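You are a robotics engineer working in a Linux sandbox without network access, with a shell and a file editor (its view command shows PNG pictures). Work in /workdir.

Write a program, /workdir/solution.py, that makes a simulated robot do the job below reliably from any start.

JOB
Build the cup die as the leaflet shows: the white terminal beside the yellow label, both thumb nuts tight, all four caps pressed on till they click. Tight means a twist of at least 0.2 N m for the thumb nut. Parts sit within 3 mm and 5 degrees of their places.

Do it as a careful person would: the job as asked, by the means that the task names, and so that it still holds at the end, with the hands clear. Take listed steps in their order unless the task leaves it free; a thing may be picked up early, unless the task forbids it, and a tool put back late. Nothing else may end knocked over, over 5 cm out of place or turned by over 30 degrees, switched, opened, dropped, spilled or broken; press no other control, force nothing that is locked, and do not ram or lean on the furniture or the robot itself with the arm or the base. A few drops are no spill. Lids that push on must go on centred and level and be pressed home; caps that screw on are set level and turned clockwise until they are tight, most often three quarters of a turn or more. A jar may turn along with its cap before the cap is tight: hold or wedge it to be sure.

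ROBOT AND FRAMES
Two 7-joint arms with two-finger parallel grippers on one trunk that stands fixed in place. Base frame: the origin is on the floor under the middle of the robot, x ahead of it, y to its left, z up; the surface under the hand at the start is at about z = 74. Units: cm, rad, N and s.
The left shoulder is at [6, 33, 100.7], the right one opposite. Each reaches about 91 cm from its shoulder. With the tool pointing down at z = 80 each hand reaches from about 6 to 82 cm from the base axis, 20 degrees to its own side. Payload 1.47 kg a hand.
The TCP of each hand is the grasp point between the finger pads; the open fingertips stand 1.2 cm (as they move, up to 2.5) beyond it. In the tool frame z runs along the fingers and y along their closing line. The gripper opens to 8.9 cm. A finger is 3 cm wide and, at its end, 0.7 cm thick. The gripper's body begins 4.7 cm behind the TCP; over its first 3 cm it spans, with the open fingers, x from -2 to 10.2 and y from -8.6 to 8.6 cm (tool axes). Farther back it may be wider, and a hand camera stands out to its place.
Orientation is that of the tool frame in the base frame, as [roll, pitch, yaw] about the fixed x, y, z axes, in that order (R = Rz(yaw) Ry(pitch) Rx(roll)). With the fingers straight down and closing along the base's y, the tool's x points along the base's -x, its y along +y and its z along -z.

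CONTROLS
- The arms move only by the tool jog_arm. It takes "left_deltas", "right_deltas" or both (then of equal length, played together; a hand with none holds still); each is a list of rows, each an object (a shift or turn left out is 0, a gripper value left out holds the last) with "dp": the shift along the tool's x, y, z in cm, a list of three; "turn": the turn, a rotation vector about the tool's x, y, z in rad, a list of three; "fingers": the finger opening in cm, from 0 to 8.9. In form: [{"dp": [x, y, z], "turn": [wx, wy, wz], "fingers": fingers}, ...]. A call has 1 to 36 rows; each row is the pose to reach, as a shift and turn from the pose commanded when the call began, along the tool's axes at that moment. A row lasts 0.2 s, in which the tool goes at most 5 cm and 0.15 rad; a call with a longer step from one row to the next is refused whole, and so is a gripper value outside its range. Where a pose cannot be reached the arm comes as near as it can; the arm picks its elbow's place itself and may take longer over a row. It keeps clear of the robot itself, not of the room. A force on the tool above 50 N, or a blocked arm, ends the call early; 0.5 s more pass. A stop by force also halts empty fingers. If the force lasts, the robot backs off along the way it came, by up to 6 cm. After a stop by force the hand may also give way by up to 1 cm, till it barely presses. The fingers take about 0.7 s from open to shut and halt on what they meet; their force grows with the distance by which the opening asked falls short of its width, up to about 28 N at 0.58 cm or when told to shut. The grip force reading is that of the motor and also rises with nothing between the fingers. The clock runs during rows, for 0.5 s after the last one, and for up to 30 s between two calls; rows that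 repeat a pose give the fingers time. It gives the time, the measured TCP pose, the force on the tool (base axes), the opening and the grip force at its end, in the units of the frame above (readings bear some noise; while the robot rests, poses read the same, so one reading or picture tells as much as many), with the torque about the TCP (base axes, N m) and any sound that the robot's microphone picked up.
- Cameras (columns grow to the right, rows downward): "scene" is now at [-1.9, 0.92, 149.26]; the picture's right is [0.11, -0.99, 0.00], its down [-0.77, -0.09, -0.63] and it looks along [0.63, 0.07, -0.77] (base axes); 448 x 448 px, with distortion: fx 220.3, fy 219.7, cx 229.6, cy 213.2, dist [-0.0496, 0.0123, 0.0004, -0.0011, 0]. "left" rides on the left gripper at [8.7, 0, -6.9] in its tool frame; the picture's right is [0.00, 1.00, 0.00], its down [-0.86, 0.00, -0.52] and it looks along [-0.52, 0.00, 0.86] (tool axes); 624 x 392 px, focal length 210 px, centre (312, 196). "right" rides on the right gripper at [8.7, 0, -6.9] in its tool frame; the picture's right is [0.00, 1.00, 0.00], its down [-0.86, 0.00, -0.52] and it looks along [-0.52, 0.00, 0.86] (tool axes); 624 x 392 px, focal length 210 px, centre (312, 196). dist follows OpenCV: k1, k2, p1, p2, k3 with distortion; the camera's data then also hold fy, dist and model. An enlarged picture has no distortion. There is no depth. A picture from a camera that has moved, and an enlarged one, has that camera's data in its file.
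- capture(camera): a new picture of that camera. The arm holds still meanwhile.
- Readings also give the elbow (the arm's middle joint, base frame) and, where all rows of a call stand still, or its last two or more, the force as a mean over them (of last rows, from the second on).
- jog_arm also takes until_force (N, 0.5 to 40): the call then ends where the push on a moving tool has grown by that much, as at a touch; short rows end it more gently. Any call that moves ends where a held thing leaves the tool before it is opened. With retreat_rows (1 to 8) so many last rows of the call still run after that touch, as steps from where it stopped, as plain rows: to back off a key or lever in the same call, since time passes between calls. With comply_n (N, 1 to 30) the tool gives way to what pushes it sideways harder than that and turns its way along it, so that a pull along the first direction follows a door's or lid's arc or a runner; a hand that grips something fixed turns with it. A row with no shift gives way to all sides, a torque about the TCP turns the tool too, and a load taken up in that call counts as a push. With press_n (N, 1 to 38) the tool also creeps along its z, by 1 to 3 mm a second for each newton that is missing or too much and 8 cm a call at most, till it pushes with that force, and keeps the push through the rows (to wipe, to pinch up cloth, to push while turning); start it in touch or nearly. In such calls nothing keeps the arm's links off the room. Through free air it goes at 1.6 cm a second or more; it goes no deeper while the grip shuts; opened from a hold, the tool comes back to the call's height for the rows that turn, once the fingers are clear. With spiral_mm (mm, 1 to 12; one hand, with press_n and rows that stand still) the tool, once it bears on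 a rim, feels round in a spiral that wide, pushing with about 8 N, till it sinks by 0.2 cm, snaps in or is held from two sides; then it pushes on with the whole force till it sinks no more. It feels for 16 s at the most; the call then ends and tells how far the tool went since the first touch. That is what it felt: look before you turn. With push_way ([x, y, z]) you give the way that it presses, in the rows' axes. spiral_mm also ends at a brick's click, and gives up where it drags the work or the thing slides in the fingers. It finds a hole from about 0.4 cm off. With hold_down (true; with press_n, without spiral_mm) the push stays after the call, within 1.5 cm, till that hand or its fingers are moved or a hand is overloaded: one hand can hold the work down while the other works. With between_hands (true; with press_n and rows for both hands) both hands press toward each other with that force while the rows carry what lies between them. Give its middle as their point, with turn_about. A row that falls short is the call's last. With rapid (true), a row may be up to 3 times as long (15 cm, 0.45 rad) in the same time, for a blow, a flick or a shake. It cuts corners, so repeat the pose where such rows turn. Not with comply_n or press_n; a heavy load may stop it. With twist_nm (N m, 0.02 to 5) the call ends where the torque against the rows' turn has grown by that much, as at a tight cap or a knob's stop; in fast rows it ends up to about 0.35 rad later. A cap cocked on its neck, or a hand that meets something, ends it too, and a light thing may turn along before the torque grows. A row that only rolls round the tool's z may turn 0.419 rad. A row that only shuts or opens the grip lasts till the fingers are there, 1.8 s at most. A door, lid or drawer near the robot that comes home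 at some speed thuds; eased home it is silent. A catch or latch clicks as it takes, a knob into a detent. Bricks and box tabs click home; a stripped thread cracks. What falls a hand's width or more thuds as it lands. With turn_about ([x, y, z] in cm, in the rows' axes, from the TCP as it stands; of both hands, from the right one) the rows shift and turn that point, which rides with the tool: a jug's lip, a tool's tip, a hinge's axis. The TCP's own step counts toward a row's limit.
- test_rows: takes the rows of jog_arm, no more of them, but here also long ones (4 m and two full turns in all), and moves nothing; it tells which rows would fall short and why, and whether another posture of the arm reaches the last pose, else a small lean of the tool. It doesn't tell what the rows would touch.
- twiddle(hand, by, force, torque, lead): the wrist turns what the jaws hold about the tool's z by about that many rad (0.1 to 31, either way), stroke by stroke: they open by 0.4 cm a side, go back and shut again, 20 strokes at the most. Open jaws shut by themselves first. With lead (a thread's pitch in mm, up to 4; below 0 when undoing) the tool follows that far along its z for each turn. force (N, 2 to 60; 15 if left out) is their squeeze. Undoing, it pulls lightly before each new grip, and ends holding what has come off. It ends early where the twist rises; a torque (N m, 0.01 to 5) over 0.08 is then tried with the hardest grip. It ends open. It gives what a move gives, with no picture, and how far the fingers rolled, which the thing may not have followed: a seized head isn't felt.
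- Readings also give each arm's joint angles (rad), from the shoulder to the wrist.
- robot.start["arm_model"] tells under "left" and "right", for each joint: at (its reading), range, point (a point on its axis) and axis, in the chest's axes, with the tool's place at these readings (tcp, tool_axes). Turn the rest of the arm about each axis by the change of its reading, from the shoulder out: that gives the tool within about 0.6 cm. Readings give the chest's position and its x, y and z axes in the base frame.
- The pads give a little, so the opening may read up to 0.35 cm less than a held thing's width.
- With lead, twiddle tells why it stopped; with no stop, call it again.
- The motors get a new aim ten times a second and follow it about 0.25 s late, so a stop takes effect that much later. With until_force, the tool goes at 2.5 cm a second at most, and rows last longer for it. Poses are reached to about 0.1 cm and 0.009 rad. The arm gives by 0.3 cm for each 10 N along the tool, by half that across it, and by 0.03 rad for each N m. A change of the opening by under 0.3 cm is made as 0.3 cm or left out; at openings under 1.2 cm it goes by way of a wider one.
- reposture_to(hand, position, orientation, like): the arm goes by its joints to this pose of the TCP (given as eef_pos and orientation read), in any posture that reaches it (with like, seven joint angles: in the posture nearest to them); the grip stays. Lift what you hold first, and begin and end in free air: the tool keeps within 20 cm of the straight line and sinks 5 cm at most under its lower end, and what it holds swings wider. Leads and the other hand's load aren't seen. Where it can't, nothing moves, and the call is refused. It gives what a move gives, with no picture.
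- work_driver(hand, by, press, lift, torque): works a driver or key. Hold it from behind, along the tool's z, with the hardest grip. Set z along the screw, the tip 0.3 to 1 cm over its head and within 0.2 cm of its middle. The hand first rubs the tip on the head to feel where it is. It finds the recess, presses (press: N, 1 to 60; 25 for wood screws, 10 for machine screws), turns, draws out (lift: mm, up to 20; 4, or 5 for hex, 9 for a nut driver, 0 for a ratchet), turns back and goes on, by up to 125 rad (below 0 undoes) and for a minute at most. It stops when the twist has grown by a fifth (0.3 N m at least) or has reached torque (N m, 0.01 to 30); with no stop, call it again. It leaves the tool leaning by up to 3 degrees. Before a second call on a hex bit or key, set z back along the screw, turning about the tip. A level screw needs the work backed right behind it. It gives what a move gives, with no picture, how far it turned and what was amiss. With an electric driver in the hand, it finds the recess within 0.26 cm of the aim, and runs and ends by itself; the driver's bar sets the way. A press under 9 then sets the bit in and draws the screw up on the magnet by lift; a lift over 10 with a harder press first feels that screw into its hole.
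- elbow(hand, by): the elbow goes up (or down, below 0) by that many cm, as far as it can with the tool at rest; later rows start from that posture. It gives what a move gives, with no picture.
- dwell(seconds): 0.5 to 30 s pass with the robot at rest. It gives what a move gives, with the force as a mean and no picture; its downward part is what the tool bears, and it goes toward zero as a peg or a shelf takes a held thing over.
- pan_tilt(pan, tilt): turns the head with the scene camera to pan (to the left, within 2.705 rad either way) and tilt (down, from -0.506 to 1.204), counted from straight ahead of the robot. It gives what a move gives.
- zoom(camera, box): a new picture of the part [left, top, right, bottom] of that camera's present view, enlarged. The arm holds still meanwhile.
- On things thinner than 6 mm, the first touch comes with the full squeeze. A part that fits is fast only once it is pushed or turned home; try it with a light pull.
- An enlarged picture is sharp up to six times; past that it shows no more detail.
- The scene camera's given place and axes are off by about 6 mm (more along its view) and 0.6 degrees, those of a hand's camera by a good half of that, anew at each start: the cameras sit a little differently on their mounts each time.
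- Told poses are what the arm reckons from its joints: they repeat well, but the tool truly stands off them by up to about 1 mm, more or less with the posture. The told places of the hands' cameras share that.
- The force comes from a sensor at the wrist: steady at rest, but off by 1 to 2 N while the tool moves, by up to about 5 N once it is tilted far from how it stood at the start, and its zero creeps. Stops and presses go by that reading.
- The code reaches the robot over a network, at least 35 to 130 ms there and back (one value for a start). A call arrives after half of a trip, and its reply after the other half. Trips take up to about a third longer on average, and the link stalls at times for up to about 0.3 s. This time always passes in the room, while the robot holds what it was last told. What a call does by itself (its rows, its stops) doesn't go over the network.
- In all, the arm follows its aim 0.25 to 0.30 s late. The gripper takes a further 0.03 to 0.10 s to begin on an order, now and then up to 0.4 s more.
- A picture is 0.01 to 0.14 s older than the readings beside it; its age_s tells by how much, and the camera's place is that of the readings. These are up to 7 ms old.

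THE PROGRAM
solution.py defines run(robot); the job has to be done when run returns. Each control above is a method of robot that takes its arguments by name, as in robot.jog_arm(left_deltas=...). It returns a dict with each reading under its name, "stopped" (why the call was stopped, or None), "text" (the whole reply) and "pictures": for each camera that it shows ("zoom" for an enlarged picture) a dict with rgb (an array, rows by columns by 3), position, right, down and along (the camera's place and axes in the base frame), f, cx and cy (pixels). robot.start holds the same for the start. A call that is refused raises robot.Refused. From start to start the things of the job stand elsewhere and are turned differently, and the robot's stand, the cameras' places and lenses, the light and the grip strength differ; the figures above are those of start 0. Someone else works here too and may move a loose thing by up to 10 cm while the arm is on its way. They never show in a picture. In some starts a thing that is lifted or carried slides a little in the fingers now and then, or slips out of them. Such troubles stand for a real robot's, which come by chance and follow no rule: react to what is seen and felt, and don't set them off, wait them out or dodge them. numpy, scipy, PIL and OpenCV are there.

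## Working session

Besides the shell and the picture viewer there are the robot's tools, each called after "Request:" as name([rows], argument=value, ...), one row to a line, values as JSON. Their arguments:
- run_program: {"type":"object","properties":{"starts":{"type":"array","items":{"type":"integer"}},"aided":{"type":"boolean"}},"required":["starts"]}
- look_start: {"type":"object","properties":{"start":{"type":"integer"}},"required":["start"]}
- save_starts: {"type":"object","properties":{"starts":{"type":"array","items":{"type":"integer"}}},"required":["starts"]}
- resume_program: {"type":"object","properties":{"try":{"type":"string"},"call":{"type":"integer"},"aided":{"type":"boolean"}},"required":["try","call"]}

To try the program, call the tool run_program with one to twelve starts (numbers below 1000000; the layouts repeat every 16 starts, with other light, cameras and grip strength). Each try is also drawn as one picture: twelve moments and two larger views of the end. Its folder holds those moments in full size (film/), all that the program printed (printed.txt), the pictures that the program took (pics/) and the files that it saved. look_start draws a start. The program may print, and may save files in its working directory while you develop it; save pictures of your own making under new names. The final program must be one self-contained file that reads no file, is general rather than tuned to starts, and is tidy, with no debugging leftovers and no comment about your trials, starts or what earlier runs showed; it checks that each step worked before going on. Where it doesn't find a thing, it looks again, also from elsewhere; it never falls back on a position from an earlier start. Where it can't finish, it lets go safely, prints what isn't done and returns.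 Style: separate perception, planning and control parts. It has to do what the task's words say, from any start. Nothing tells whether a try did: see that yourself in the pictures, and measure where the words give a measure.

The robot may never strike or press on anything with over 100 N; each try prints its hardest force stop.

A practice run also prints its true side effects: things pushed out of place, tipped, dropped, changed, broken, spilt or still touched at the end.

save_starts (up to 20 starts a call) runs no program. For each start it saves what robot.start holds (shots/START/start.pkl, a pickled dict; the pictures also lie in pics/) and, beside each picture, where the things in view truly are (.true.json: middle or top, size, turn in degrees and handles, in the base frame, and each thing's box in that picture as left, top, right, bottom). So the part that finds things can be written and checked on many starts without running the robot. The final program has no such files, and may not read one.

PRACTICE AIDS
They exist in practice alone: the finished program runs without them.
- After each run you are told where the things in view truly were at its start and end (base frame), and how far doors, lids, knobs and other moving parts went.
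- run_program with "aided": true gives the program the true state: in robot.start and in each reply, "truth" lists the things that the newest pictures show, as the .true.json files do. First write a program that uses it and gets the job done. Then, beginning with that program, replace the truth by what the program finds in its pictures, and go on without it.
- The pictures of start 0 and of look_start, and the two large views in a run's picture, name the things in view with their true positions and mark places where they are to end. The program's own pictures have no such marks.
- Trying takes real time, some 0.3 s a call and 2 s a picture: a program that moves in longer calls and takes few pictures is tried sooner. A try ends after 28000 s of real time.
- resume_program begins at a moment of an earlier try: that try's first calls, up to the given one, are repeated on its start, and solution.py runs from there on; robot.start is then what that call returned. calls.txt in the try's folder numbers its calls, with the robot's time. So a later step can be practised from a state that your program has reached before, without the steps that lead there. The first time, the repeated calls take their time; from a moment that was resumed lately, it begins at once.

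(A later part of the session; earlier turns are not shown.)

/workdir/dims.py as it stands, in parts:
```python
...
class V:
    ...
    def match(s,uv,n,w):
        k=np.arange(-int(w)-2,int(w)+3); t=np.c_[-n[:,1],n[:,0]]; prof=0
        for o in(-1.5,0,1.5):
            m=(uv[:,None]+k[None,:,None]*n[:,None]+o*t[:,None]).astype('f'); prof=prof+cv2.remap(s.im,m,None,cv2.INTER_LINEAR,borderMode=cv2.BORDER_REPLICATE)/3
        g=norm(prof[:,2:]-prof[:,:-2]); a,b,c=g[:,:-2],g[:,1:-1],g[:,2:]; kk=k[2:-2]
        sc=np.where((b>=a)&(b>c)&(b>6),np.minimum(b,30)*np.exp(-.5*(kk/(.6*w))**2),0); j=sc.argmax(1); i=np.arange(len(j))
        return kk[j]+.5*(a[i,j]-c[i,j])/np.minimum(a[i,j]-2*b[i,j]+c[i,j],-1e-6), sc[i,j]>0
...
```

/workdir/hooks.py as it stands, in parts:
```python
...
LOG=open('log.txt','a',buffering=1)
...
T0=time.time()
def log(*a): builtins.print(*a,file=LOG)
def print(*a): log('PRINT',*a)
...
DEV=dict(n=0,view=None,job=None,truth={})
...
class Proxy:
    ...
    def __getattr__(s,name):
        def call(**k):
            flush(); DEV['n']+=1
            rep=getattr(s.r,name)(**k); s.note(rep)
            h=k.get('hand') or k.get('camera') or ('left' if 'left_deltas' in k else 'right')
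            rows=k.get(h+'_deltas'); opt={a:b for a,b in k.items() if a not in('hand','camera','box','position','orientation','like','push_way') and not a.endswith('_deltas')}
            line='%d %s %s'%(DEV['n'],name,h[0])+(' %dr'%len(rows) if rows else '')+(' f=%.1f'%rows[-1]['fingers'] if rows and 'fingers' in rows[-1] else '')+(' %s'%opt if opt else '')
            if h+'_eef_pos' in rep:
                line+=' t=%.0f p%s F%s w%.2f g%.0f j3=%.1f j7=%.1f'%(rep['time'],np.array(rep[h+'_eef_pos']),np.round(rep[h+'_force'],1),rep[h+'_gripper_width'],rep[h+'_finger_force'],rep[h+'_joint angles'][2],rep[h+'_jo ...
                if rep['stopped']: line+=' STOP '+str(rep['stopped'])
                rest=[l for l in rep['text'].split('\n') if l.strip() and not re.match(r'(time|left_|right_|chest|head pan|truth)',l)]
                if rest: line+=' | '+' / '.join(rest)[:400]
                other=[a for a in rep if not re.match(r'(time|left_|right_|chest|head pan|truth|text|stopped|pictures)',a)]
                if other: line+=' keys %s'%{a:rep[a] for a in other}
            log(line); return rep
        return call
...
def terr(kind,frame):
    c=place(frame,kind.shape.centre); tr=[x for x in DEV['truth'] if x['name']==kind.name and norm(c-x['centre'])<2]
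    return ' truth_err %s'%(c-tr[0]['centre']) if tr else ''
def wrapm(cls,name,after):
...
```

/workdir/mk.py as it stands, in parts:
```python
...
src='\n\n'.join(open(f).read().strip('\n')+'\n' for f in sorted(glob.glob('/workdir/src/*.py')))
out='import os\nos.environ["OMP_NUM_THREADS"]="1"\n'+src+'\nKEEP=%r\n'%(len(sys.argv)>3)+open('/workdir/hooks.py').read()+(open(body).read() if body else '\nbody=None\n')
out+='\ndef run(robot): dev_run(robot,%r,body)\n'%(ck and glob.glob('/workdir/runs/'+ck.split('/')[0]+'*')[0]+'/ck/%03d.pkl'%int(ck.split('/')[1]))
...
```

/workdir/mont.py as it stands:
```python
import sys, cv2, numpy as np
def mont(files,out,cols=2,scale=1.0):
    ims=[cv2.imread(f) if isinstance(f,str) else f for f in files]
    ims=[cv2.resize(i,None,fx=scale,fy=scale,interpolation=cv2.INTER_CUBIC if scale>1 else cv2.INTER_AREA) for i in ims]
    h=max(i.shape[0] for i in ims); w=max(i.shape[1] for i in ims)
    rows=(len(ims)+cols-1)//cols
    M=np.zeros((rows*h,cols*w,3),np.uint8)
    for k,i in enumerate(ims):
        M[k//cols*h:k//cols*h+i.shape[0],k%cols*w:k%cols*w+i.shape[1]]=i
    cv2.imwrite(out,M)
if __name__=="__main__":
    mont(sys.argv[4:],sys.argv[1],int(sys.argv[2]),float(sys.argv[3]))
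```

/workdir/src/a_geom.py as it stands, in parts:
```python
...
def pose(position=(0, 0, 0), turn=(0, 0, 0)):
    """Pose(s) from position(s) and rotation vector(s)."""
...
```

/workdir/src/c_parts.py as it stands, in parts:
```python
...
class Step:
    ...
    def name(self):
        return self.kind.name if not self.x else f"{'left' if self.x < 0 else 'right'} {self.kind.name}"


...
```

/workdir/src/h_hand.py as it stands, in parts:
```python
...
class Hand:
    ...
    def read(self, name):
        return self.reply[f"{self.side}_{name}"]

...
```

```bash
cd /workdir && cut -c1-260 runs/010_start0/log.txt | sed -n '1,400p' | grep -v "^[0-9]* zoom" | tail -n +30 | head -210; tail -3 runs/010_start0/calls.txt | cut -c1-200
```

```text
44 jog_arm l 14r f=8.9 t=87 p[46.47  2.7  92.51] F[0.  0.2 0.4] w8.90 g0 j3=0.3 j7=2.0 | left joints allow a turn about the tool's z of: [5.061, -1.047] keys {"left joints allow a turn about the tool's z of": [5.061, -1.047]}
46 jog_arm l 14r f=8.9 t=91 p[ 52.83  12.65 100.2 ] F[ 0.1  0.  -0.2] w8.90 g0 j3=0.1 j7=2.0 | left joints allow a turn about the tool's z of: [5.061, -0.873] keys {"left joints allow a turn about the tool's z of": [5.061, -0.873]}
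   calibrate 0.90 [53.52  8.07 76.81] [-0.09  0.04 -0.36]
   calibrate 0.90 [53.51  8.06 76.8 ] [-0.08  0.05 -0.35]
   search punch plate [74.55  8.07 75.8 ] lean 0 truth_err [0.05 0.07 0.  ] 1.7s
   search heater plate [59.41 36.07 75.8 ] lean 0 truth_err [0.01 0.07 0.  ] 3.3s
   search insulating plate [40.06 31.04 75.14] lean 4 truth_err [ 0.06 -0.06  0.04] 1.8s
   search cavity block [68.64 46.   76.3 ] lean 0 truth_err [-0.06 -0.   -0.  ] 4.2s
   search rubber spring [ 66.02 -13.5   77.5 ] lean 0 truth_err [ 0.02 -0.    0.  ] 1.6s
   search rubber spring [ 75.95 -26.36  77.5 ] lean 0 truth_err [ 0.05 -0.06  0.  ] 1.2s
   search draw ring [65.55  3.5  75.7 ] lean 0 truth_err [ 0.05 -0.   -0.  ] 1.6s
   search draw ring [65.58 -4.71 75.7 ] lean 0 truth_err [ 0.08 -0.01  0.  ] 0.9s
   search cup punch [65.53 11.58 78.75] lean 0 truth_err [0.03 0.08 0.05] 2.2s
   search cup punch [64.89 22.4  78.75] lean 0 truth_err [0.09 0.   0.05] 1.3s
   search pillar holder [ 73.45 -14.5   76.7 ] lean 0 1.3s
   locate[note_pillar] guide pillar share 0.79 d[ 0.04 -0.03 -0.02] turn[-0.1  0.1  0. ] truth_err [-0.01 -0.03 -0.02]
   search pillar holder [ 73.56 -21.54  76.7 ] lean 0 1.0s
   locate[note_pillar] guide pillar share 0.73 d[-0.03  0.01 -0.02] turn[-0.3 -0.5 -0. ] truth_err [ 0.03 -0.03 -0.02]
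   search thumb nut [ 49.55 -22.5   76.  ] lean 0 truth_err [ 0.05  0.   -0.  ] 1.5s
   search thumb nut [ 49.55 -28.5   76.  ] lean 0 1.0s
   search pillar cap [ 57.49 -22.05  76.05] lean 0 1.4s
   search pillar cap [ 57.49 -28.02  76.05] lean 0 0.8s
   search ejector plug [ 49.54 -17.01  76.2 ] lean 0 truth_err [ 0.04 -0.01  0.  ] 0.9s
   search ejector plug [43.12 -7.23 75.  ] lean 0 truth_err [ 0.02 -0.03  0.  ] 0.9s
   search punch cap [ 57.55 -16.5   76.05] lean 0 1.5s
   search punch cap [60.04 -9.63 76.05] lean 0 truth_err [ 0.04 -0.03  0.05] 1.1s
=== insulating plate (checkpoint 47, real 121s)
   plan_pick right cost 0.9 direct True p[39.2  31.26 77.11] head -17 tilt -4 hold [-0.75  0.    2.43] 1.0s
48 reposture_to l t=124 p[ 29.99  52.02 103.97] F[0.2 0.1 0.1] w8.90 g0 j3=-0.0 j7=0.0
49 jog_arm r 35r f=8.9 t=132 p[39.19 31.27 82.51] F[ 0.3 -0.1  0. ] w8.90 g0 j3=0.6 j7=-1.6 | right joints allow a turn about the tool's z of: [4.712, -1.571] keys {"right joints allow a turn about the tool's z of": [4.712, -1.571]}
   refine insulating plate merit 0.76 at [39.99 30.98 75.13] lean 4.0 truth_err [-0.01 -0.12  0.03]
51 jog_arm r 5r f=6.6 t=134 p[39.08 31.25 78.99] F[ 0.  -0.1 -0.3] w6.59 g0 j3=0.6 j7=-1.5 | right joints allow a turn about the tool's z of: [4.887, -1.571] keys {"right joints allow a turn about the tool's z of": [4.887, -1.571]}
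   refine insulating plate merit 0.83 at [40.02 30.97 75.03] lean 4.0 truth_err [ 0.02 -0.13 -0.07]
53 jog_arm r 3r t=136 p[39.04 31.26 78.76] F[ 0.4 -0.2 -0.5] w6.59 g0 j3=0.6 j7=-1.5 | right joints allow a turn about the tool's z of: [4.887, -1.571] keys {"right joints allow a turn about the tool's z of": [4.887, -1.571]}
54 jog_arm r 5r {'until_force': 5} t=137 p[39.08 31.18 77.06] F[ 0.1 -0.1 -0.7] w6.59 g0 j3=0.6 j7=-1.5 | right joints allow a turn about the tool's z of: [4.887, -1.571] keys {"right joints allow a turn about the tool's z of": [4.887, -1.571]}
55 jog_arm r 1r f=0.0 t=139 p[39.09 31.29 77.09] F[-0.5 -0.3 -0.3] w5.18 g28 j3=0.6 j7=-1.5 | right joints allow a turn about the tool's z of: [4.887, -1.571] keys {"right joints allow a turn about the tool's z of": [4.887, -1.571]}
   plan_put p[53.51  8.81 79.26] head -90 tilt 0 0.1s
56 jog_arm r 19r t=144 p[48.51  9.01 87.26] F[-0.1 -0.1 -1.4] w5.18 g28 j3=0.5 j7=-0.6 | right joints allow a turn about the tool's z of: [4.014, -2.793] keys {"right joints allow a turn about the tool's z of": [4.014, -2.793]}
   tool off [ 0.14  0.1  -0.02] [-4. -2. -7.]
   locate[check_hold] insulating plate share 0.93 d[-0.04 -0.03  0.03] turn[ 0.  -0.2  0.1] truth_err [-0.01 -0.07 -0.15]
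   locate[check_hold] insulating plate share 0.93 d[-0.04 -0.03  0.05] turn[ 0.  -0.2  0.1] truth_err [-0.01 -0.07 -0.17]
   locate[sight_seat] die base share 0.79 d[ 0.01 -0.14  0.  ] turn[ 0.  -0.  -0.3]
58 jog_arm r 6r t=146 p[53.48  8.68 85.49] F[ 0.3 -0.2 -1.4] w5.18 g28 j3=0.5 j7=-0.7 | right joints allow a turn about the tool's z of: [4.014, -2.618] keys {"right joints allow a turn about the tool's z of": [4.014, -2.618]}
   locate[check_hold] insulating plate share 0.93 d[-0.   -0.02  0.01] turn[-0.  -0.2 -0. ] truth_err [-0.01 -0.08 -0.15]
   locate[check_hold] insulating plate share 0.93 d[-0.   -0.02  0.02] turn[-0.  -0.2 -0. ] truth_err [-0.01 -0.08 -0.16]
60 jog_arm r 3r t=148 p[53.49  8.81 85.35] F[ 0.1  0.  -1.2] w5.18 g28 j3=0.5 j7=-0.7 | right joints allow a turn about the tool's z of: [4.014, -2.618] keys {"right joints allow a turn about the tool's z of": [4.014, -2.618]}
61 jog_arm r 18r {'until_force': 6} t=152 p[53.53  8.83 79.21] F[-1.4 -0.5  3.1] w5.18 g28 j3=0.4 j7=-0.6 | right joints allow a turn about the tool's z of: [4.363, -2.618] keys {"right joints allow a turn about the tool's z of": [4.363, -2.618]}
PRINT short -0.13894841122738572
62 jog_arm r 1r f=6.0 t=154 p[53.54  8.82 79.21] F[ 0.1  0.  -0.3] w5.92 g0 j3=0.4 j7=-0.6 | right joints allow a turn about the tool's z of: [4.363, -2.618] keys {"right joints allow a turn about the tool's z of": [4.363, -2.618]}
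63 jog_arm r 8r t=156 p[53.5   8.79 87.41] F[ 0.1 -0.3 -0.6] w5.92 g0 j3=0.5 j7=-0.7 | right joints allow a turn about the tool's z of: [4.014, -2.618] keys {"right joints allow a turn about the tool's z of": [4.014, -2.618]}
   tool off [-0.06 -0.04  0.27] [ 2. -0. -1.]
   locate[verify] insulating plate share 0.90 d[ 0.01 -0.    0.02] turn[-0.3  0.1 -0. ] truth_err [-0.04 -0.12 -0.12]
PRINT verify 0.8999369468900206 [ 0.09  0.04 -0.12]
=== heater plate (checkpoint 64, real 186s)
   plan_pick left cost 1.3 direct True p[60.04 33.45 77.69] head 90 tilt 0 hold [-2.63  0.    2.48] 0.4s
65 jog_arm r 9r t=160 p[ 47.27   3.42 100.02] F[ 0.3  0.  -0.4] w5.92 g0 j3=0.5 j7=-0.7 | right joints allow a turn about the tool's z of: [3.84, -2.793] keys {"right joints allow a turn about the tool's z of": [3.84, -2.793]}
66 reposture_to r t=162 p[ 29.88 -52.06 103.97] F[ 0.2  0.  -0.5] w5.92 g0 j3=0.0 j7=0.0
67 jog_arm l 24r f=8.9 t=167 p[59.95 33.46 82.56] F[0.  0.5 0. ] w8.90 g0 j3=0.2 j7=-1.5 | left joints allow a turn about the tool's z of: [2.094, -5.236] keys {"left joints allow a turn about the tool's z of": [2.094, -5.236]}
   refine heater plate merit 0.01 at [57.68 36.66 75.8 ] lean 0.1
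69 jog_arm l 19r f=8.9 t=172 p[ 50.2   36.04 100.96] F[ 0.1  0.4 -0.1] w8.90 g0 j3=0.1 j7=-0.2 | left joints allow a turn about the tool's z of: [3.84, -3.84] keys {"left joints allow a turn about the tool's z of": [3.84, -3.84]}
   tool off [-0.12 -0.01  0.02] [-2.  3. -1.]
   search heater plate [51.82 37.08 75.8 ] lean 0 truth_err [ 0.02 -0.02  0.  ] 0.5s
   plan_pick left cost 0.2 direct True p[52.43 36.33 77.69] head 90 tilt 0 hold [-0.75 -0.    2.48] 0.6s
71 jog_arm l 19r f=8.9 t=178 p[52.36 36.25 82.57] F[ 0.5  0.6 -0.4] w8.90 g0 j3=0.0 j7=-1.6 | left joints allow a turn about the tool's z of: [1.571, -5.411] keys {"left joints allow a turn about the tool's z of": [1.571, -5.411]}
   refine heater plate merit 0.95 at [51.82 37.12 75.8 ] lean 0.2 truth_err [0.02 0.02 0.  ]
73 jog_arm l 5r f=6.6 t=180 p[52.35 36.28 79.13] F[ 0.2  0.3 -0.2] w6.59 g0 j3=0.0 j7=-1.6 | left joints allow a turn about the tool's z of: [2.094, -5.411] keys {"left joints allow a turn about the tool's z of": [2.094, -5.411]}
   tool off [ 0.02  0.   -0.05] [4. 5. 5.]
   refine heater plate merit 0.95 at [51.82 37.1  75.8 ] lean 0.2 truth_err [ 0.02  0.   -0.  ]
75 jog_arm l 3r t=182 p[52.38 36.33 78.94] F[-0.1  0.3 -0.1] w6.59 g0 j3=0.0 j7=-1.6 | left joints allow a turn about the tool's z of: [2.094, -5.411] keys {"left joints allow a turn about the tool's z of": [2.094, -5.411]}
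76 jog_arm l 4r {'until_force': 5} t=183 p[52.39 36.31 77.61] F[0.3 0.  0. ] w6.59 g0 j3=0.0 j7=-1.6 | left joints allow a turn about the tool's z of: [2.094, -5.411] keys {"left joints allow a turn about the tool's z of": [2.094, -5.411]}
77 jog_arm l 1r f=0.0 t=185 p[52.36 36.3  77.61] F[0.8 0.5 0.2] w5.18 g28 j3=0.0 j7=-1.6 | left joints allow a turn about the tool's z of: [2.094, -5.411] keys {"left joints allow a turn about the tool's z of": [2.094, -5.411]}
   plan_put p[53.52  7.34 80.08] head 90 tilt -0 0.1s
78 jog_arm l 20r t=190 p[48.47  7.21 87.1 ] F[ 0.2  0.5 -3. ] w5.18 g28 j3=0.3 j7=-1.0 | left joints allow a turn about the tool's z of: [2.618, -4.014] keys {"left joints allow a turn about the tool's z of": [2.618, -4.014]}
   locate[check_hold] heater plate share 0.91 d[-0.01  0.03  0.03] turn[0.  0.1 0.1] truth_err [-0.    0.12 -0.05]
   locate[check_hold] heater plate share 0.91 d[-0.01  0.03  0.04] turn[0.  0.1 0.1] truth_err [-0.    0.12 -0.06]
   locate[sight_seat] die base share 0.80 d[0.05 0.07 0.  ] turn[-0.  -0.  -0.2]
80 jog_arm l 6r t=192 p[53.56  7.3  85.31] F[ 0.1  0.5 -3.4] w5.18 g28 j3=0.3 j7=-1.0 | left joints allow a turn about the tool's z of: [2.618, -4.712] keys {"left joints allow a turn about the tool's z of": [2.618, -4.712]}
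   locate[check_hold] heater plate share 0.91 d[-0.01  0.    0.  ] turn[ 0.   0.1 -0. ] truth_err [-0.02  0.04 -0.04]
   locate[check_hold] heater plate share 0.90 d[-0.01  0.    0.01] turn[ 0.   0.2 -0. ] truth_err [-0.02  0.04 -0.04]
82 jog_arm l 3r t=194 p[53.55  7.28 85.32] F[ 0.1  0.2 -3.1] w5.18 g28 j3=0.3 j7=-1.0 | left joints allow a turn about the tool's z of: [2.618, -4.712] keys {"left joints allow a turn about the tool's z of": [2.618, -4.712]}
83 jog_arm l 16r {'until_force': 6} t=197 p[53.55  7.25 82.28] F[ 0.8  0.1 -3. ] w5.18 g28 j3=0.3 j7=-1.0 STOP stopped in row 11 (left hand): the force on the tool changed by as much as was asked; the commanded pose now lies on the row's line, as far along as 
PRINT short 2.2310104469607674
84 jog_arm l 10r {'press_n': 12, 'spiral_mm': 3} t=214 p[53.26  7.34 79.89] F[ 0.5  0.3 -1.2] w5.18 g28 j3=0.3 j7=-1.0 STOP stopped in row 10 (left hand): it sank and bears again, or is held from two sides; the commanded pose is now the measured one | left joi
85 jog_arm l 1r f=6.0 t=215 p[53.27  7.34 79.9 ] F[ 0.3  0.4 -0.1] w5.95 g0 j3=0.3 j7=-1.0 | left joints allow a turn about the tool's z of: [2.618, -4.887] keys {"left joints allow a turn about the tool's z of": [2.618, -4.887]}
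86 jog_arm l 8r t=217 p[53.32  7.34 87.55] F[ 0.1  0.5 -0.2] w5.95 g0 j3=0.3 j7=-1.1 | left joints allow a turn about the tool's z of: [2.618, -4.363] keys {"left joints allow a turn about the tool's z of": [2.618, -4.363]}
   locate[verify] heater plate share 0.76 d[0.06 0.01 0.15] turn[ 1.1 -0.   0.3] truth_err [ 0.05  0.07 -0.05]
PRINT verify 0.7580301175965322 [ 0.02 -0.16 -0.05]
=== left ejector plug (checkpoint 87, real 313s)
   plan_pick left cost 0.0 direct True p[43.12 -7.23 77.85] head 135 tilt 0 hold [ 0.   -0.    3.85] 0.6s
88 jog_arm l 14r f=8.9 t=221 p[42.9 -7.3 82.4] F[ 0.6  0.4 -0.2] w8.90 g0 j3=0.3 j7=0.2 | left joints allow a turn about the tool's z of: [3.665, -3.665] keys {"left joints allow a turn about the tool's z of": [3.665, -3.665]}
   tool off [-0.15  0.12  0.04] [-4. -2.  2.]
   refine ejector plug merit 0.91 at [43.09 -7.13 75.  ] lean 0.0 truth_err [-0.01  0.07  0.  ]
90 jog_arm l 5r f=3.2 t=224 p[43.12 -7.22 78.98] F[ 0.4  0.2 -0.3] w3.20 g0 j3=0.3 j7=0.2 | left joints allow a turn about the tool's z of: [3.665, -3.665] keys {"left joints allow a turn about the tool's z of": [3.665, -3.665]}
   refine ejector plug merit 0.98 at [43.11 -7.17 75.  ] lean 0.1 truth_err [0.01 0.03 0.  ]
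92 jog_arm l 3r t=225 p[43.16 -7.26 78.89] F[ 0.3  0.2 -0.5] w3.20 g0 j3=0.3 j7=0.2 | left joints allow a turn about the tool's z of: [3.665, -3.665] keys {"left joints allow a turn about the tool's z of": [3.665, -3.665]}
93 jog_arm l 4r {'until_force': 5} t=227 p[43.12 -7.25 77.84] F[ 0.2  0.2 -0.2] w3.20 g0 j3=0.3 j7=0.2 | left joints allow a turn about the tool's z of: [3.665, -3.665] keys {"left joints allow a turn about the tool's z of": [3.665, -3.665]}
94 jog_arm l 1r f=0.0 t=228 p[43.12 -7.25 77.84] F[ 0.2  0.1 -0.4] w1.76 g28 j3=0.3 j7=0.2 | left joints allow a turn about the tool's z of: [3.665, -3.665] keys {"left joints allow a turn about the tool's z of": [3.665, -3.665]}
   plan_put p[53.54 10.92 81.5 ] head 135 tilt -0 0.1s
95 jog_arm l 16r t=232 p[53.5  10.94 84.82] F[ 0.  -0.2 -0.5] w1.76 g28 j3=0.2 j7=-0.3 | left joints allow a turn about the tool's z of: [3.316, -3.491] keys {"left joints allow a turn about the tool's z of": [3.316, -3.491]}
   locate[check_hold] ejector plug share 0.96 d[-0.03  0.03  0.01] turn[ 0.  -0.2 -0. ] truth_err [-0.06  0.04 -0.03]
   locate[check_hold] ejector plug share 0.98 d[-0.15  0.03  0.12] turn[ 0.1 -1.  -0. ] truth_err [-0.14  0.13 -0.14]
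   locate[sight_seat] heater plate share 0.97 d[-0.15 -0.05 -0.  ] turn[-0.  -0.  -0.4] truth_err [ 0.06  0.01 -0.  ]
97 jog_arm l 4r t=234 p[53.41 10.73 83.11] F[ 0.2  0.1 -0.7] w1.76 g27 j3=0.2 j7=-0.3 | left joints allow a turn about the tool's z of: [3.316, -4.014] keys {"left joints allow a turn about the tool's z of": [3.316, -4.014]}
   locate[check_hold] ejector plug share 0.99 d[ 0.01  0.   -0.02] turn[ 0.1 -0.   0. ] truth_err [-0.08  0.14 -0.13]
   locate[check_hold] ejector plug share 0.99 d[ 0.04  0.   -0.04] turn[ 0.1 -0.   0. ] truth_err [-0.07  0.13 -0.1 ]
99 jog_arm l 3r t=236 p[53.52 10.85 82.99] F[ 0.2 -0.1 -0.6] w1.76 g28 j3=0.2 j7=-0.3 | left joints allow a turn about the tool's z of: [3.316, -4.014] keys {"left joints allow a turn about the tool's z of": [3.316, -4.014]}
100 jog_arm l 6r {'until_force': 6} t=238 p[53.45 10.83 82.46] F[ 0.4  0.2 -0.8] w1.76 g28 j3=0.2 j7=-0.3 STOP stopped in row 4 (left hand): the force on the tool changed by as much as was asked; the commanded pose now lies on the row's line, as far along as t
PRINT short 0.9549728767906066
101 jog_arm l 10r {'press_n': 12, 'spiral_mm': 3} t=250 p[53.51 10.75 81.7 ] F[ 0.6 -0.8  0.4] w1.76 g28 j3=0.2 j7=-0.3 STOP stopped in row 10 (left hand): it sank and bears again, or is held from two sides; the commanded pose is now the measured one | left jo
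102 jog_arm l 1r f=2.6 t=251 p[53.62 10.76 81.71] F[ 0.3 -0.2 -0.2] w2.56 g0 j3=0.2 j7=-0.3 | left joints allow a turn about the tool's z of: [3.316, -4.014] keys {"left joints allow a turn about the tool's z of": [3.316, -4.014]}
103 jog_arm l 5r t=253 p[53.63 10.83 85.04] F[ 0.3  0.  -0.6] w2.56 g0 j3=0.2 j7=-0.3 | left joints allow a turn about the tool's z of: [3.316, -3.491] keys {"left joints allow a turn about the tool's z of": [3.316, -3.491]}
   tool off [ 0.02 -0.13 -0.01] [-0.  0. -0.]
   locate[verify] ejector plug share 0.99 d[ 0.1  -0.04  0.1 ] turn[-0.   0.2  0. ] truth_err [-0.01  0.05 -0.01]
PRINT verify 0.9858044884007239 [ 0.1  -0.02  0.29]
=== right ejector plug (checkpoint 104, real 403s)
   plan_pick left cost 4.0 direct False p[ 49.54 -17.    79.05] head 120 tilt 0 hold [ 0.   -0.    3.85] 0.6s
105 jog_arm l 17r f=8.9 t=258 p[ 49.46 -17.04  83.68] F[ 0.4  0.2 -0.4] w8.90 g0 j3=0.3 j7=-0.1 | left joints allow a turn about the tool's z of: [3.316, -3.491] keys {"left joints allow a turn about the tool's z of": [3.316, -3.491]}
   refine ejector plug merit 1.00 at [ 49.53 -16.93  76.2 ] lean 0.0 truth_err [0.03 0.07 0.  ]
107 jog_arm l 5r f=3.2 t=260 p[ 49.49 -17.01  80.13] F[ 0.2 -0.1 -0.5] w3.20 g0 j3=0.3 j7=-0.1 | left joints allow a turn about the tool's z of: [3.316, -3.491] keys {"left joints allow a turn about the tool's z of": [3.316, -3.491]}
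   refine ejector plug merit 0.98 at [ 49.51 -16.94  76.2 ] lean 0.0 truth_err [0.01 0.06 0.  ]
109 jog_arm l 3r t=262 p[ 49.48 -17.02  80.05] F[ 0.1  0.1 -0.4] w3.20 g0 j3=0.3 j7=-0.0 | left joints allow a turn about the tool's z of: [3.316, -3.491] keys {"left joints allow a turn about the tool's z of": [3.316, -3.491]}
110 jog_arm l 4r {'until_force': 5} t=263 p[ 49.46 -17.01  78.98] F[ 0.3  0.  -0.1] w3.20 g0 j3=0.3 j7=-0.0 | left joints allow a turn about the tool's z of: [3.316, -3.491] keys {"left joints allow a turn about the tool's z of": [3.316, -3.491]}
111 jog_arm l 1r f=0.0 t=264 p[ 49.47 -17.02  79.01] F[ 0.2 -0.2  0. ] w1.76 g28 j3=0.3 j7=-0.0 | left joints allow a turn about the tool's z of: [3.316, -3.491] keys {"left joints allow a turn about the tool's z of": [3.316, -3.491]}
   plan_put p[ 47.99 -13.99  79.03] head 120 tilt -0 0.7s
112 jog_arm l 9r t=268 p[ 47.99 -14.04  79.99] F[ 0.2 -0.3 -0.8] w1.76 g28 j3=0.3 j7=-0.0 | left joints allow a turn about the tool's z of: [3.316, -3.665] keys {"left joints allow a turn about the tool's z of": [3.316, -3.665]}
113 jog_arm l 7r {'until_force': 4} t=270 p[ 47.99 -14.09  79.02] F[ 0.1  0.1 -0.5] w1.76 g28 j3=0.3 j7=-0.0 STOP stopped in row 7 (left hand): the force on the tool changed by as much as was asked; the commanded pose now lies on the row's line, as far along a
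114 jog_arm l 1r f=2.6 t=271 p[ 47.99 -14.09  79.01] F[ 0.2  0.1 -0.5] w2.56 g0 j3=0.3 j7=-0.0 | left joints allow a turn about the tool's z of: [3.316, -3.665] keys {"left joints allow a turn about the tool's z of": [3.316, -3.665]}
   plan_pick left cost 4.0 direct False p[ 48.03 -14.03  79.09] head 120 tilt -0 hold [-0.    0.    3.85] 0.6s
115 jog_arm l 11r f=8.9 t=274 p[ 47.96 -14.09  83.7 ] F[ 0.3  0.3 -0.5] w8.90 g0 j3=0.3 j7=-0.1 | left joints allow a turn about the tool's z of: [3.316, -3.491] keys {"left joints allow a turn about the tool's z of": [3.316, -3.491]}
   refine ejector plug merit 1.00 at [ 48.03 -14.    76.2 ] lean 0.0 truth_err [0.03 0.1  0.  ]
117 jog_arm l 5r f=3.2 t=277 p[ 47.98 -14.12  80.13] F[-0.1  0.2 -0.4] w3.17 g0 j3=0.3 j7=-0.1 | left joints allow a turn about the tool's z of: [3.316, -3.665] keys {"left joints allow a turn about the tool's z of": [3.316, -3.665]}
   refine ejector plug merit 0.98 at [ 48.05 -14.02  76.2 ] lean 0.1 truth_err [0.05 0.08 0.  ]
119 jog_arm l 3r t=278 p[ 48.03 -14.03  80.03] F[ 0.2 -0.1 -0.4] w3.17 g0 j3=0.3 j7=-0.1 | left joints allow a turn about the tool's z of: [3.316, -3.665] keys {"left joints allow a turn about the tool's z of": [3.316, -3.665]}
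120 jog_arm l 4r {'until_force': 5} t=280 p[ 48.03 -14.08  78.98] F[ 0.5  0.2 -0.5] w3.17 g0 j3=0.3 j7=-0.1 | left joints allow a turn about the tool's z of: [3.316, -3.665] keys {"left joints allow a turn about the tool's z of": [3.316, -3.665]}
121 jog_arm l 1r f=0.0 t=281 p[ 48.03 -14.06  78.96] F[ 0.1  0.1 -0.3] w1.79 g28 j3=0.3 j7=-0.1 | left joints allow a turn about the tool's z of: [3.316, -3.665] keys {"left joints allow a turn about the tool's z of": [3.316, -3.665]}
   plan_put p[ 48.01 -14.01  79.04] head 120 tilt -0 0.7s
122 jog_arm l 8r t=284 p[ 47.91 -14.02  79.96] F[ 0.2  0.2 -0.8] w1.79 g28 j3=0.3 j7=-0.1 | left joints allow a turn about the tool's z of: [3.316, -3.665] keys {"left joints allow a turn about the tool's z of": [3.316, -3.665]}
123 jog_arm l 7r {'until_force': 4} t=286 p[ 47.95 -14.08  78.97] F[ 0.3  0.  -0.1] w1.79 g28 j3=0.3 j7=-0.1 STOP stopped in row 7 (left hand): the force on the tool changed by as much as was asked; the commanded pose now lies on the row's line, as far along a
124 jog_arm l 1r f=2.6 t=287 p[ 47.95 -14.09  78.96] F[ 0.1  0.  -0.5] w2.56 g0 j3=0.3 j7=-0.1 | left joints allow a turn about the tool's z of: [3.316, -3.665] keys {"left joints allow a turn about the tool's z of": [3.316, -3.665]}
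   plan_pick left cost 4.0 direct False p[ 47.99 -14.01  79.04] head 120 tilt -0 hold [-0.    0.    3.85] 0.6s
125 jog_arm l 11r f=8.9 t=291 p[ 47.89 -14.01  83.58] F[ 0.4 -0.2 -0.4] w8.90 g0 j3=0.3 j7=-0.1 | left joints allow a turn about the tool's z of: [3.316, -3.491] keys {"left joints allow a turn about the tool's z of": [3.316, -3.491]}
   refine ejector plug merit 0.99 at [ 47.95 -14.    76.2 ] lean 0.0 truth_err [-0.05  0.1   0.  ]
127 jog_arm l 5r f=3.2 t=293 p[ 47.94 -14.07  80.14] F[ 0.1 -0.1 -0.8] w3.20 g0 j3=0.3 j7=-0.1 | left joints allow a turn about the tool's z of: [3.316, -3.665] keys {"left joints allow a turn about the tool's z of": [3.316, -3.665]}
   refine ejector plug merit 0.98 at [ 47.98 -14.03  76.2 ] lean 0.1 truth_err [-0.02  0.07  0.  ]
129 jog_arm l 3r t=295 p[ 47.91 -14.08  80.05] F[ 0.   0.2 -0.6] w3.20 g0 j3=0.3 j7=-0.0 | left joints allow a turn about the tool's z of: [3.316, -3.665] keys {"left joints allow a turn about the tool's z of": [3.316, -3.665]}
130 jog_arm l 4r {'until_force': 5} t=296 p[ 47.93 -14.12  79.04] F[ 0.4  0.  -0.6] w3.17 g0 j3=0.3 j7=-0.0 | left joints allow a turn about the tool's z of: [3.316, -3.665] keys {"left joints allow a turn about the tool's z of": [3.316, -3.665]}
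131 jog_arm l 1r f=0.0 t=297 p[ 47.91 -14.14  79.04] F[ 0.2  0.1 -0.7] w1.76 g28 j3=0.3 j7=-0.0 | left joints allow a turn about the tool's z of: [3.316, -3.665] keys {"left joints allow a turn about the tool's z of": [3.316, -3.665]}
   plan_put p[ 48.01 -14.02  79.12] head 120 tilt -0 0.7s
132 jog_arm l 8r t=300 p[ 47.94 -14.07  79.99] F[ 0.2  0.1 -1. ] w1.76 g28 j3=0.3 j7=-0.0 | left joints allow a turn about the tool's z of: [3.316, -3.665] keys {"left joints allow a turn about the tool's z of": [3.316, -3.665]}
133 jog_arm l 7r {'until_force': 4} t=302 p[ 47.97 -14.13  79.02] F[ 0.3  0.3 -0.1] w1.76 g28 j3=0.3 j7=-0.0 STOP stopped in row 7 (left hand): the force on the tool changed by as much as was asked; the commanded pose now lies on the row's line, as far along a
134 jog_arm l 1r f=2.6 t=303 p[ 47.97 -14.13  79.02] F[ 0.3  0.3 -0.6] w2.56 g0 j3=0.3 j7=-0.0 | left joints allow a turn about the tool's z of: [3.316, -3.665] keys {"left joints allow a turn about the tool's z of": [3.316, -3.665]}
   plan_pick left cost 4.0 direct False p[ 48.01 -14.04  79.03] head 120 tilt 0 hold [0.   0.   3.85] 0.7s
135 jog_arm l 11r f=8.9 t=307 p[ 47.96 -14.06  83.6 ] F[ 0.1  0.1 -0.7] w8.83 g0 j3=0.3 j7=-0.1 | left joints allow a turn about the tool's z of: [3.316, -3.491] keys {"left joints allow a turn about the tool's z of": [3.316, -3.491]}
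   refine ejector plug merit 1.00 at [ 47.97 -14.03  76.2 ] lean 0.0 truth_err [-0.03  0.07  0.  ]
137 jog_arm l 5r f=3.2 t=309 p[ 47.91 -14.09  80.15] F[ 0.   0.1 -0.3] w3.20 g0 j3=0.3 j7=-0.1 | left joints allow a turn about the tool's z of: [3.316, -3.665] keys {"left joints allow a turn about the tool's z of": [3.316, -3.665]}
   refine ejector plug merit 0.98 at [ 47.96 -14.05  76.2 ] lean 0.1 truth_err [-0.04  0.05  0.  ]
139 jog_arm l 3r t=311 p[ 47.9  -14.09  80.05] F[ 0.2  0.3 -0.6] w3.20 g0 j3=0.3 j7=-0.1 | left joints allow a turn about the tool's z of: [3.316, -3.665] keys {"left joints allow a turn about the tool's z of": [3.316, -3.665]}
140 jog_arm l 4r {'until_force': 5} t=312 p[ 47.92 -14.1   78.95] F[ 0.2 -0.2 -0.6] w3.20 g0 j3=0.3 j7=-0.0 | left joints allow a turn about the tool's z of: [3.316, -3.665] keys {"left joints allow a turn about the tool's z of": [3.316, -3.665]}
141 jog_arm l 1r f=0.0 t=313 p[ 47.91 -14.09  78.94] F[ 0.2 -0.2 -0.5] w1.76 g28 j3=0.3 j7=-0.0 | left joints allow a turn about the tool's z of: [3.316, -3.665] keys {"left joints allow a turn about the tool's z of": [3.316, -3.665]}
   plan_put p[ 48.   -14.    79.02] head 120 tilt -0 0.7s
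142 jog_arm l 8r t=316 p[ 47.98 -14.06  79.94] F[ 0.2  0.  -1.1] w1.76 g28 j3=0.3 j7=-0.1 | left joints allow a turn about the tool's z of: [3.316, -3.665] keys {"left joints allow a turn about the tool's z of": [3.316, -3.665]}
143 jog_arm l 7r {'until_force': 4} t=318 p[ 48.05 -14.13  78.91] F[ 0.2  0.1 -0.2] w1.76 g28 j3=0.3 j7=-0.1 STOP stopped in row 7 (left hand): the force on the tool changed by as much as was asked; the commanded pose now lies on the row's line, as far along a
144 jog_arm l 1r f=2.6 t=320 p[ 48.   -14.09  78.88] F[ 0.4 -0.1 -0.5] w2.56 g0 j3=0.3 j7=-0.0 | left joints allow a turn about the tool's z of: [3.316, -3.665] keys {"left joints allow a turn about the tool's z of": [3.316, -3.665]}
   plan_pick left cost 4.0 direct False p[ 48.1  -14.08  79.01] head 120 tilt -0 hold [0.   0.   3.85] 0.6s
145 jog_arm l 10r f=8.9 t=323 p[ 47.98 -14.07  83.65] F[ 0.6  0.2 -0.4] w8.90 g0 j3=0.3 j7=-0.1 | left joints allow a turn about the tool's z of: [3.316, -3.491] keys {"left joints allow a turn about the tool's z of": [3.316, -3.491]}
   refine ejector plug merit 0.99 at [ 48.07 -14.08  76.2 ] lean 0.0 truth_err [-0.03  0.02  0.  ]
147 jog_arm l 5r f=3.2 t=325 p[ 48.06 -14.16  80.  ] F[ 0.3  0.1 -0.5] w3.17 g0 j3=0.3 j7=-0.1 | left joints allow a turn about the tool's z of: [3.316, -3.665] keys {"left joints allow a turn about the tool's z of": [3.316, -3.665]}
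   refine ejector plug merit 0.97 at [ 48.06 -14.07  76.2 ] lean 0.0 truth_err [-0.04  0.03  0.  ]
149 jog_arm l 3r t=327 p[ 47.99 -14.17  80.05] F[ 0.4  0.  -0.3] w3.17 g0 j3=0.3 j7=-0.1 | left joints allow a turn about the tool's z of: [3.316, -3.665] keys {"left joints allow a turn about the tool's z of": [3.316, -3.665]}
150 jog_arm l 4r {'until_force': 5} t=328 p[ 47.99 -14.14  79.01] F[ 0.6  0.  -0.7] w3.17 g0 j3=0.3 j7=-0.1 | left joints allow a turn about the tool's z of: [3.316, -3.665] keys {"left joints allow a turn about the tool's z of": [3.316, -3.665]}
151 jog_arm l 1r f=0.0 t=329 p[ 47.99 -14.16  79.  ] F[ 0.5  0.  -0.5] w1.76 g27 j3=0.3 j7=-0.1 | left joints allow a turn about the tool's z of: [3.316, -3.665] keys {"left joints allow a turn about the tool's z of": [3.316, -3.665]}
   plan_put p[ 48.   -13.99  79.13] head 120 tilt -0 0.7s
152 jog_arm l 8r t=332 p[ 47.97 -14.09  79.99] F[ 0.1  0.1 -0.9] w1.76 g27 j3=0.3 j7=-0.1 | left joints allow a turn about the tool's z of: [3.316, -3.665] keys {"left joints allow a turn about the tool's z of": [3.316, -3.665]}
153 jog_arm l 7r {'until_force': 4} t=335 p[ 48.   -14.11  78.99] F[-0.1  0.3 -0.3] w1.76 g28 j3=0.3 j7=-0.1 STOP stopped in row 7 (left hand): the force on the tool changed by as much as was asked; the commanded pose now lies on the row's line, as far along a
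154 jog_arm l 1r f=2.6 t=336 p[ 47.9  -14.02  79.01] F[ 0.3 -0.1 -0.4] w2.56 g0 j3=0.3 j7=-0.1 | left joints allow a turn about the tool's z of: [3.316, -3.665] keys {"left joints allow a turn about the tool's z of": [3.316, -3.665]}
   plan_pick left cost 4.0 direct False p[ 48.06 -14.05  79.03] head 120 tilt -0 hold [ 0.   -0.    3.85] 0.6s
155 jog_arm l 11r f=8.9 t=339 p[ 47.88 -14.08  83.52] F[ 0.1  0.  -0.8] w8.90 g0 j3=0.3 j7=-0.1 | left joints allow a turn about the tool's z of: [3.316, -3.665] keys {"left joints allow a turn about the tool's z of": [3.316, -3.665]}
   tool off [-0.11  0.1   0.08] [6. 5. 5.]
   refine ejector plug merit 0.98 at [ 48.06 -14.05  76.2 ] lean 0.0 truth_err [0.06 0.05 0.  ]
157 jog_arm l 5r f=3.2 t=341 p[ 48.02 -14.08  80.15] F[ 0.4  0.1 -0.7] w3.17 g0 j3=0.3 j7=-0.1 | left joints allow a turn about the tool's z of: [3.316, -3.665] keys {"left joints allow a turn about the tool's z of": [3.316, -3.665]}
   refine ejector plug merit 0.99 at [ 48.03 -14.08  76.2 ] lean 0.0 truth_err [0.03 0.02 0.  ]
159 jog_arm l 3r t=343 p[ 48.03 -14.16  80.04] F[ 0.2 -0.2 -0.4] w3.17 g0 j3=0.3 j7=-0.1 | left joints allow a turn about the tool's z of: [3.316, -3.665] keys {"left joints allow a turn about the tool's z of": [3.316, -3.665]}
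160 jog_arm l 4r {'until_force': 5} t=344 p[ 48.08 -14.18  78.99] F[ 0.   0.  -0.7] w3.17 g0 j3=0.3 j7=-0.1 | left joints allow a turn about the tool's z of: [3.316, -3.665] keys {"left joints allow a turn about the tool's z of": [3.316, -3.665]}
161 jog_arm l 1r f=0.0 t=346 p[ 48.07 -14.18  78.99] F[ 0.   0.  -0.5] w1.76 g28 j3=0.3 j7=-0.1 | left joints allow a turn about the tool's z of: [3.316, -3.665] keys {"left joints allow a turn about the tool's z of": [3.316, -3.665]}
   plan_put p[ 48.04 -14.07  79.07] head 120 tilt -0 0.7s
162 jog_arm l 8r t=349 p[ 47.92 -14.1   79.99] F[ 0.3  0.4 -0.8] w1.76 g29 j3=0.3 j7=-0.1 | left joints allow a turn about the tool's z of: [3.316, -3.665] keys {"left joints allow a turn about the tool's z of": [3.316, -3.665]}
163 jog_arm l 7r {'until_force': 4} t=351 p[ 47.99 -14.1   78.99] F[ 0.5  0.1 -0.4] w1.76 g28 j3=0.3 j7=-0.1 STOP stopped in row 7 (left hand): the force on the tool changed by as much as was asked; the commanded pose now lies on the row's line, as far along a
164 jog_arm l 1r f=2.6 t=352 p[ 47.88 -14.11  78.98] F[ 0.4  0.3 -0.6] w2.56 g0 j3=0.3 j7=-0.1 | left joints allow a turn about the tool's z of: [3.316, -3.665] keys {"left joints allow a turn about the tool's z of": [3.316, -3.665]}
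Traceback (most recent call last):
  File "solution.py", line 1570, in dev_run
    try: (body or Job.build)(job)
         ~~~~~~~~~~~~~~~~~~~^^^^^
  File "solution.py", line 1451, in build
    self.do(step)
    ~~~~~~~^^^^^^
  File "solution.py", line 1560, in do
    checkpoint(step.name); return _do(self,step)
                                  ~~~^^^^^^^^^^^
  File "solution.py", line 1442, in do
    hand = self.fetch(step)
  File "solution.py", line 1378, in fetch
    raise Mishap(f"no good hold on the {step.kind.name}")
<run_path>.Mishap: no good hold on the ejector plug

=== end (checkpoint 164, real 557s)
162 348.8 s jog_arm
163 350.9 s jog_arm
164 352.0 s jog_arm
```

```bash
cd /workdir && grep -E "^(83|84|101) " runs/010_start0/log.txt | cut -c100-900; python - <<'E'
s=open('hooks.py').read()
a=s.index("            line='%d %s %s'"); b=s.index("            log(line); return rep")
s=s[:a]+'''            if name=='zoom': return rep
            line='%d %s%s'%(DEV['n'],h[0].upper(),'' if name=='jog_arm' else ' '+name[:7])+(' %dr'%len(rows) if rows else '')+(' f%.1f'%rows[-1]['fingers'] if rows and 'fingers' in rows[-1] else '')+''.join(' %s=%s'%(a[:6],round(b,2)) for a,b in opt.items())
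            if h+'_eef_pos' in rep:
                line+=' p%s F%s w%.2f'%(np.array(rep[h+'_eef_pos']),np.round(rep[h+'_force'],1),rep[h+'_gripper_width'])
                if abs(rep[h+'_joint angles'][2])>.8: line+=' j3=%.1f'%rep[h+'_joint angles'][2]
                if rep['stopped']: line+=' STOP '+re.sub(r'stopped in row| \\(\\w+ hand\\)|; the commanded pose.*','',str(rep['stopped'])).replace('the force on the tool changed by as much as was asked','touch')
                rest=[l for l in rep['text'].split('\\n') if l.strip() and not re.match(r'(time|left.|right.|chest|head pan|truth|stopped|moved|done)',l)]
                rest+=[l for l in rep['text'].split('\\n') if re.match(r'(left|right) (?!joints allow)',l)]
                if rest: line+=' | '+' / '.join(rest)[:400]
                line=re.sub(r'\\[ +','[',re.sub(' +',' ',line))
'''+s[b:]
s=s.replace("def log(*a): builtins.print(*a,file=LOG)","def log(*a): builtins.print(re.sub(r'\\[ +','[',re.sub(r'(?<=\\S) +',' ',' '.join(str(x) for x in a))),file=LOG)")
s=s.replace("' truth_err %s'","' err%s'")
open('hooks.py','w').write(s)
E
python mont.py v/a.png 3 0.8 runs/010_start0/o/{057,059,064,079,081,087,096,098,104}.jpg
```

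```text
7=-1.0 STOP stopped in row 11 (left hand): the force on the tool changed by as much as was asked; the commanded pose now lies on the row's line, as far along as the tool got | left joints allow a turn about the tool's z of: [2.618, -4.712] / stopped in row 11 (left hand): the force on the tool changed by as much as was asked; the commanded pose now lies on the row's line, as far along as the tool got keys {"left joints allow a turn about the tool's z of": [2.618, -4.712]}
 g28 j3=0.3 j7=-1.0 STOP stopped in row 10 (left hand): it sank and bears again, or is held from two sides; the commanded pose is now the measured one | left joints allow a turn about the tool's z of: [2.618, -4.887] / the left tool went since the first touch: [-0.26, 0.1, -2.41] / stopped in row 10 (left hand): it sank and bears again, or is held from two sides; the commanded pose is now the measured one keys {"left joints allow a turn about the tool's z of": [2.618, -4.887], 'the left tool went since the first touch': [-0.26, 0.1, -2.41]}
6 g28 j3=0.2 j7=-0.3 STOP stopped in row 10 (left hand): it sank and bears again, or is held from two sides; the commanded pose is now the measured one | left joints allow a turn about the tool's z of: [3.316, -4.014] / the left tool went since the first touch: [0.07, -0.03, -0.74] / stopped in row 10 (left hand): it sank and bears again, or is held from two sides; the commanded pose is now the measured one keys {"left joints allow a turn about the tool's z of": [3.316, -4.014], 'the left tool went since the first touch': [0.07, -0.03, -0.74]}
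```

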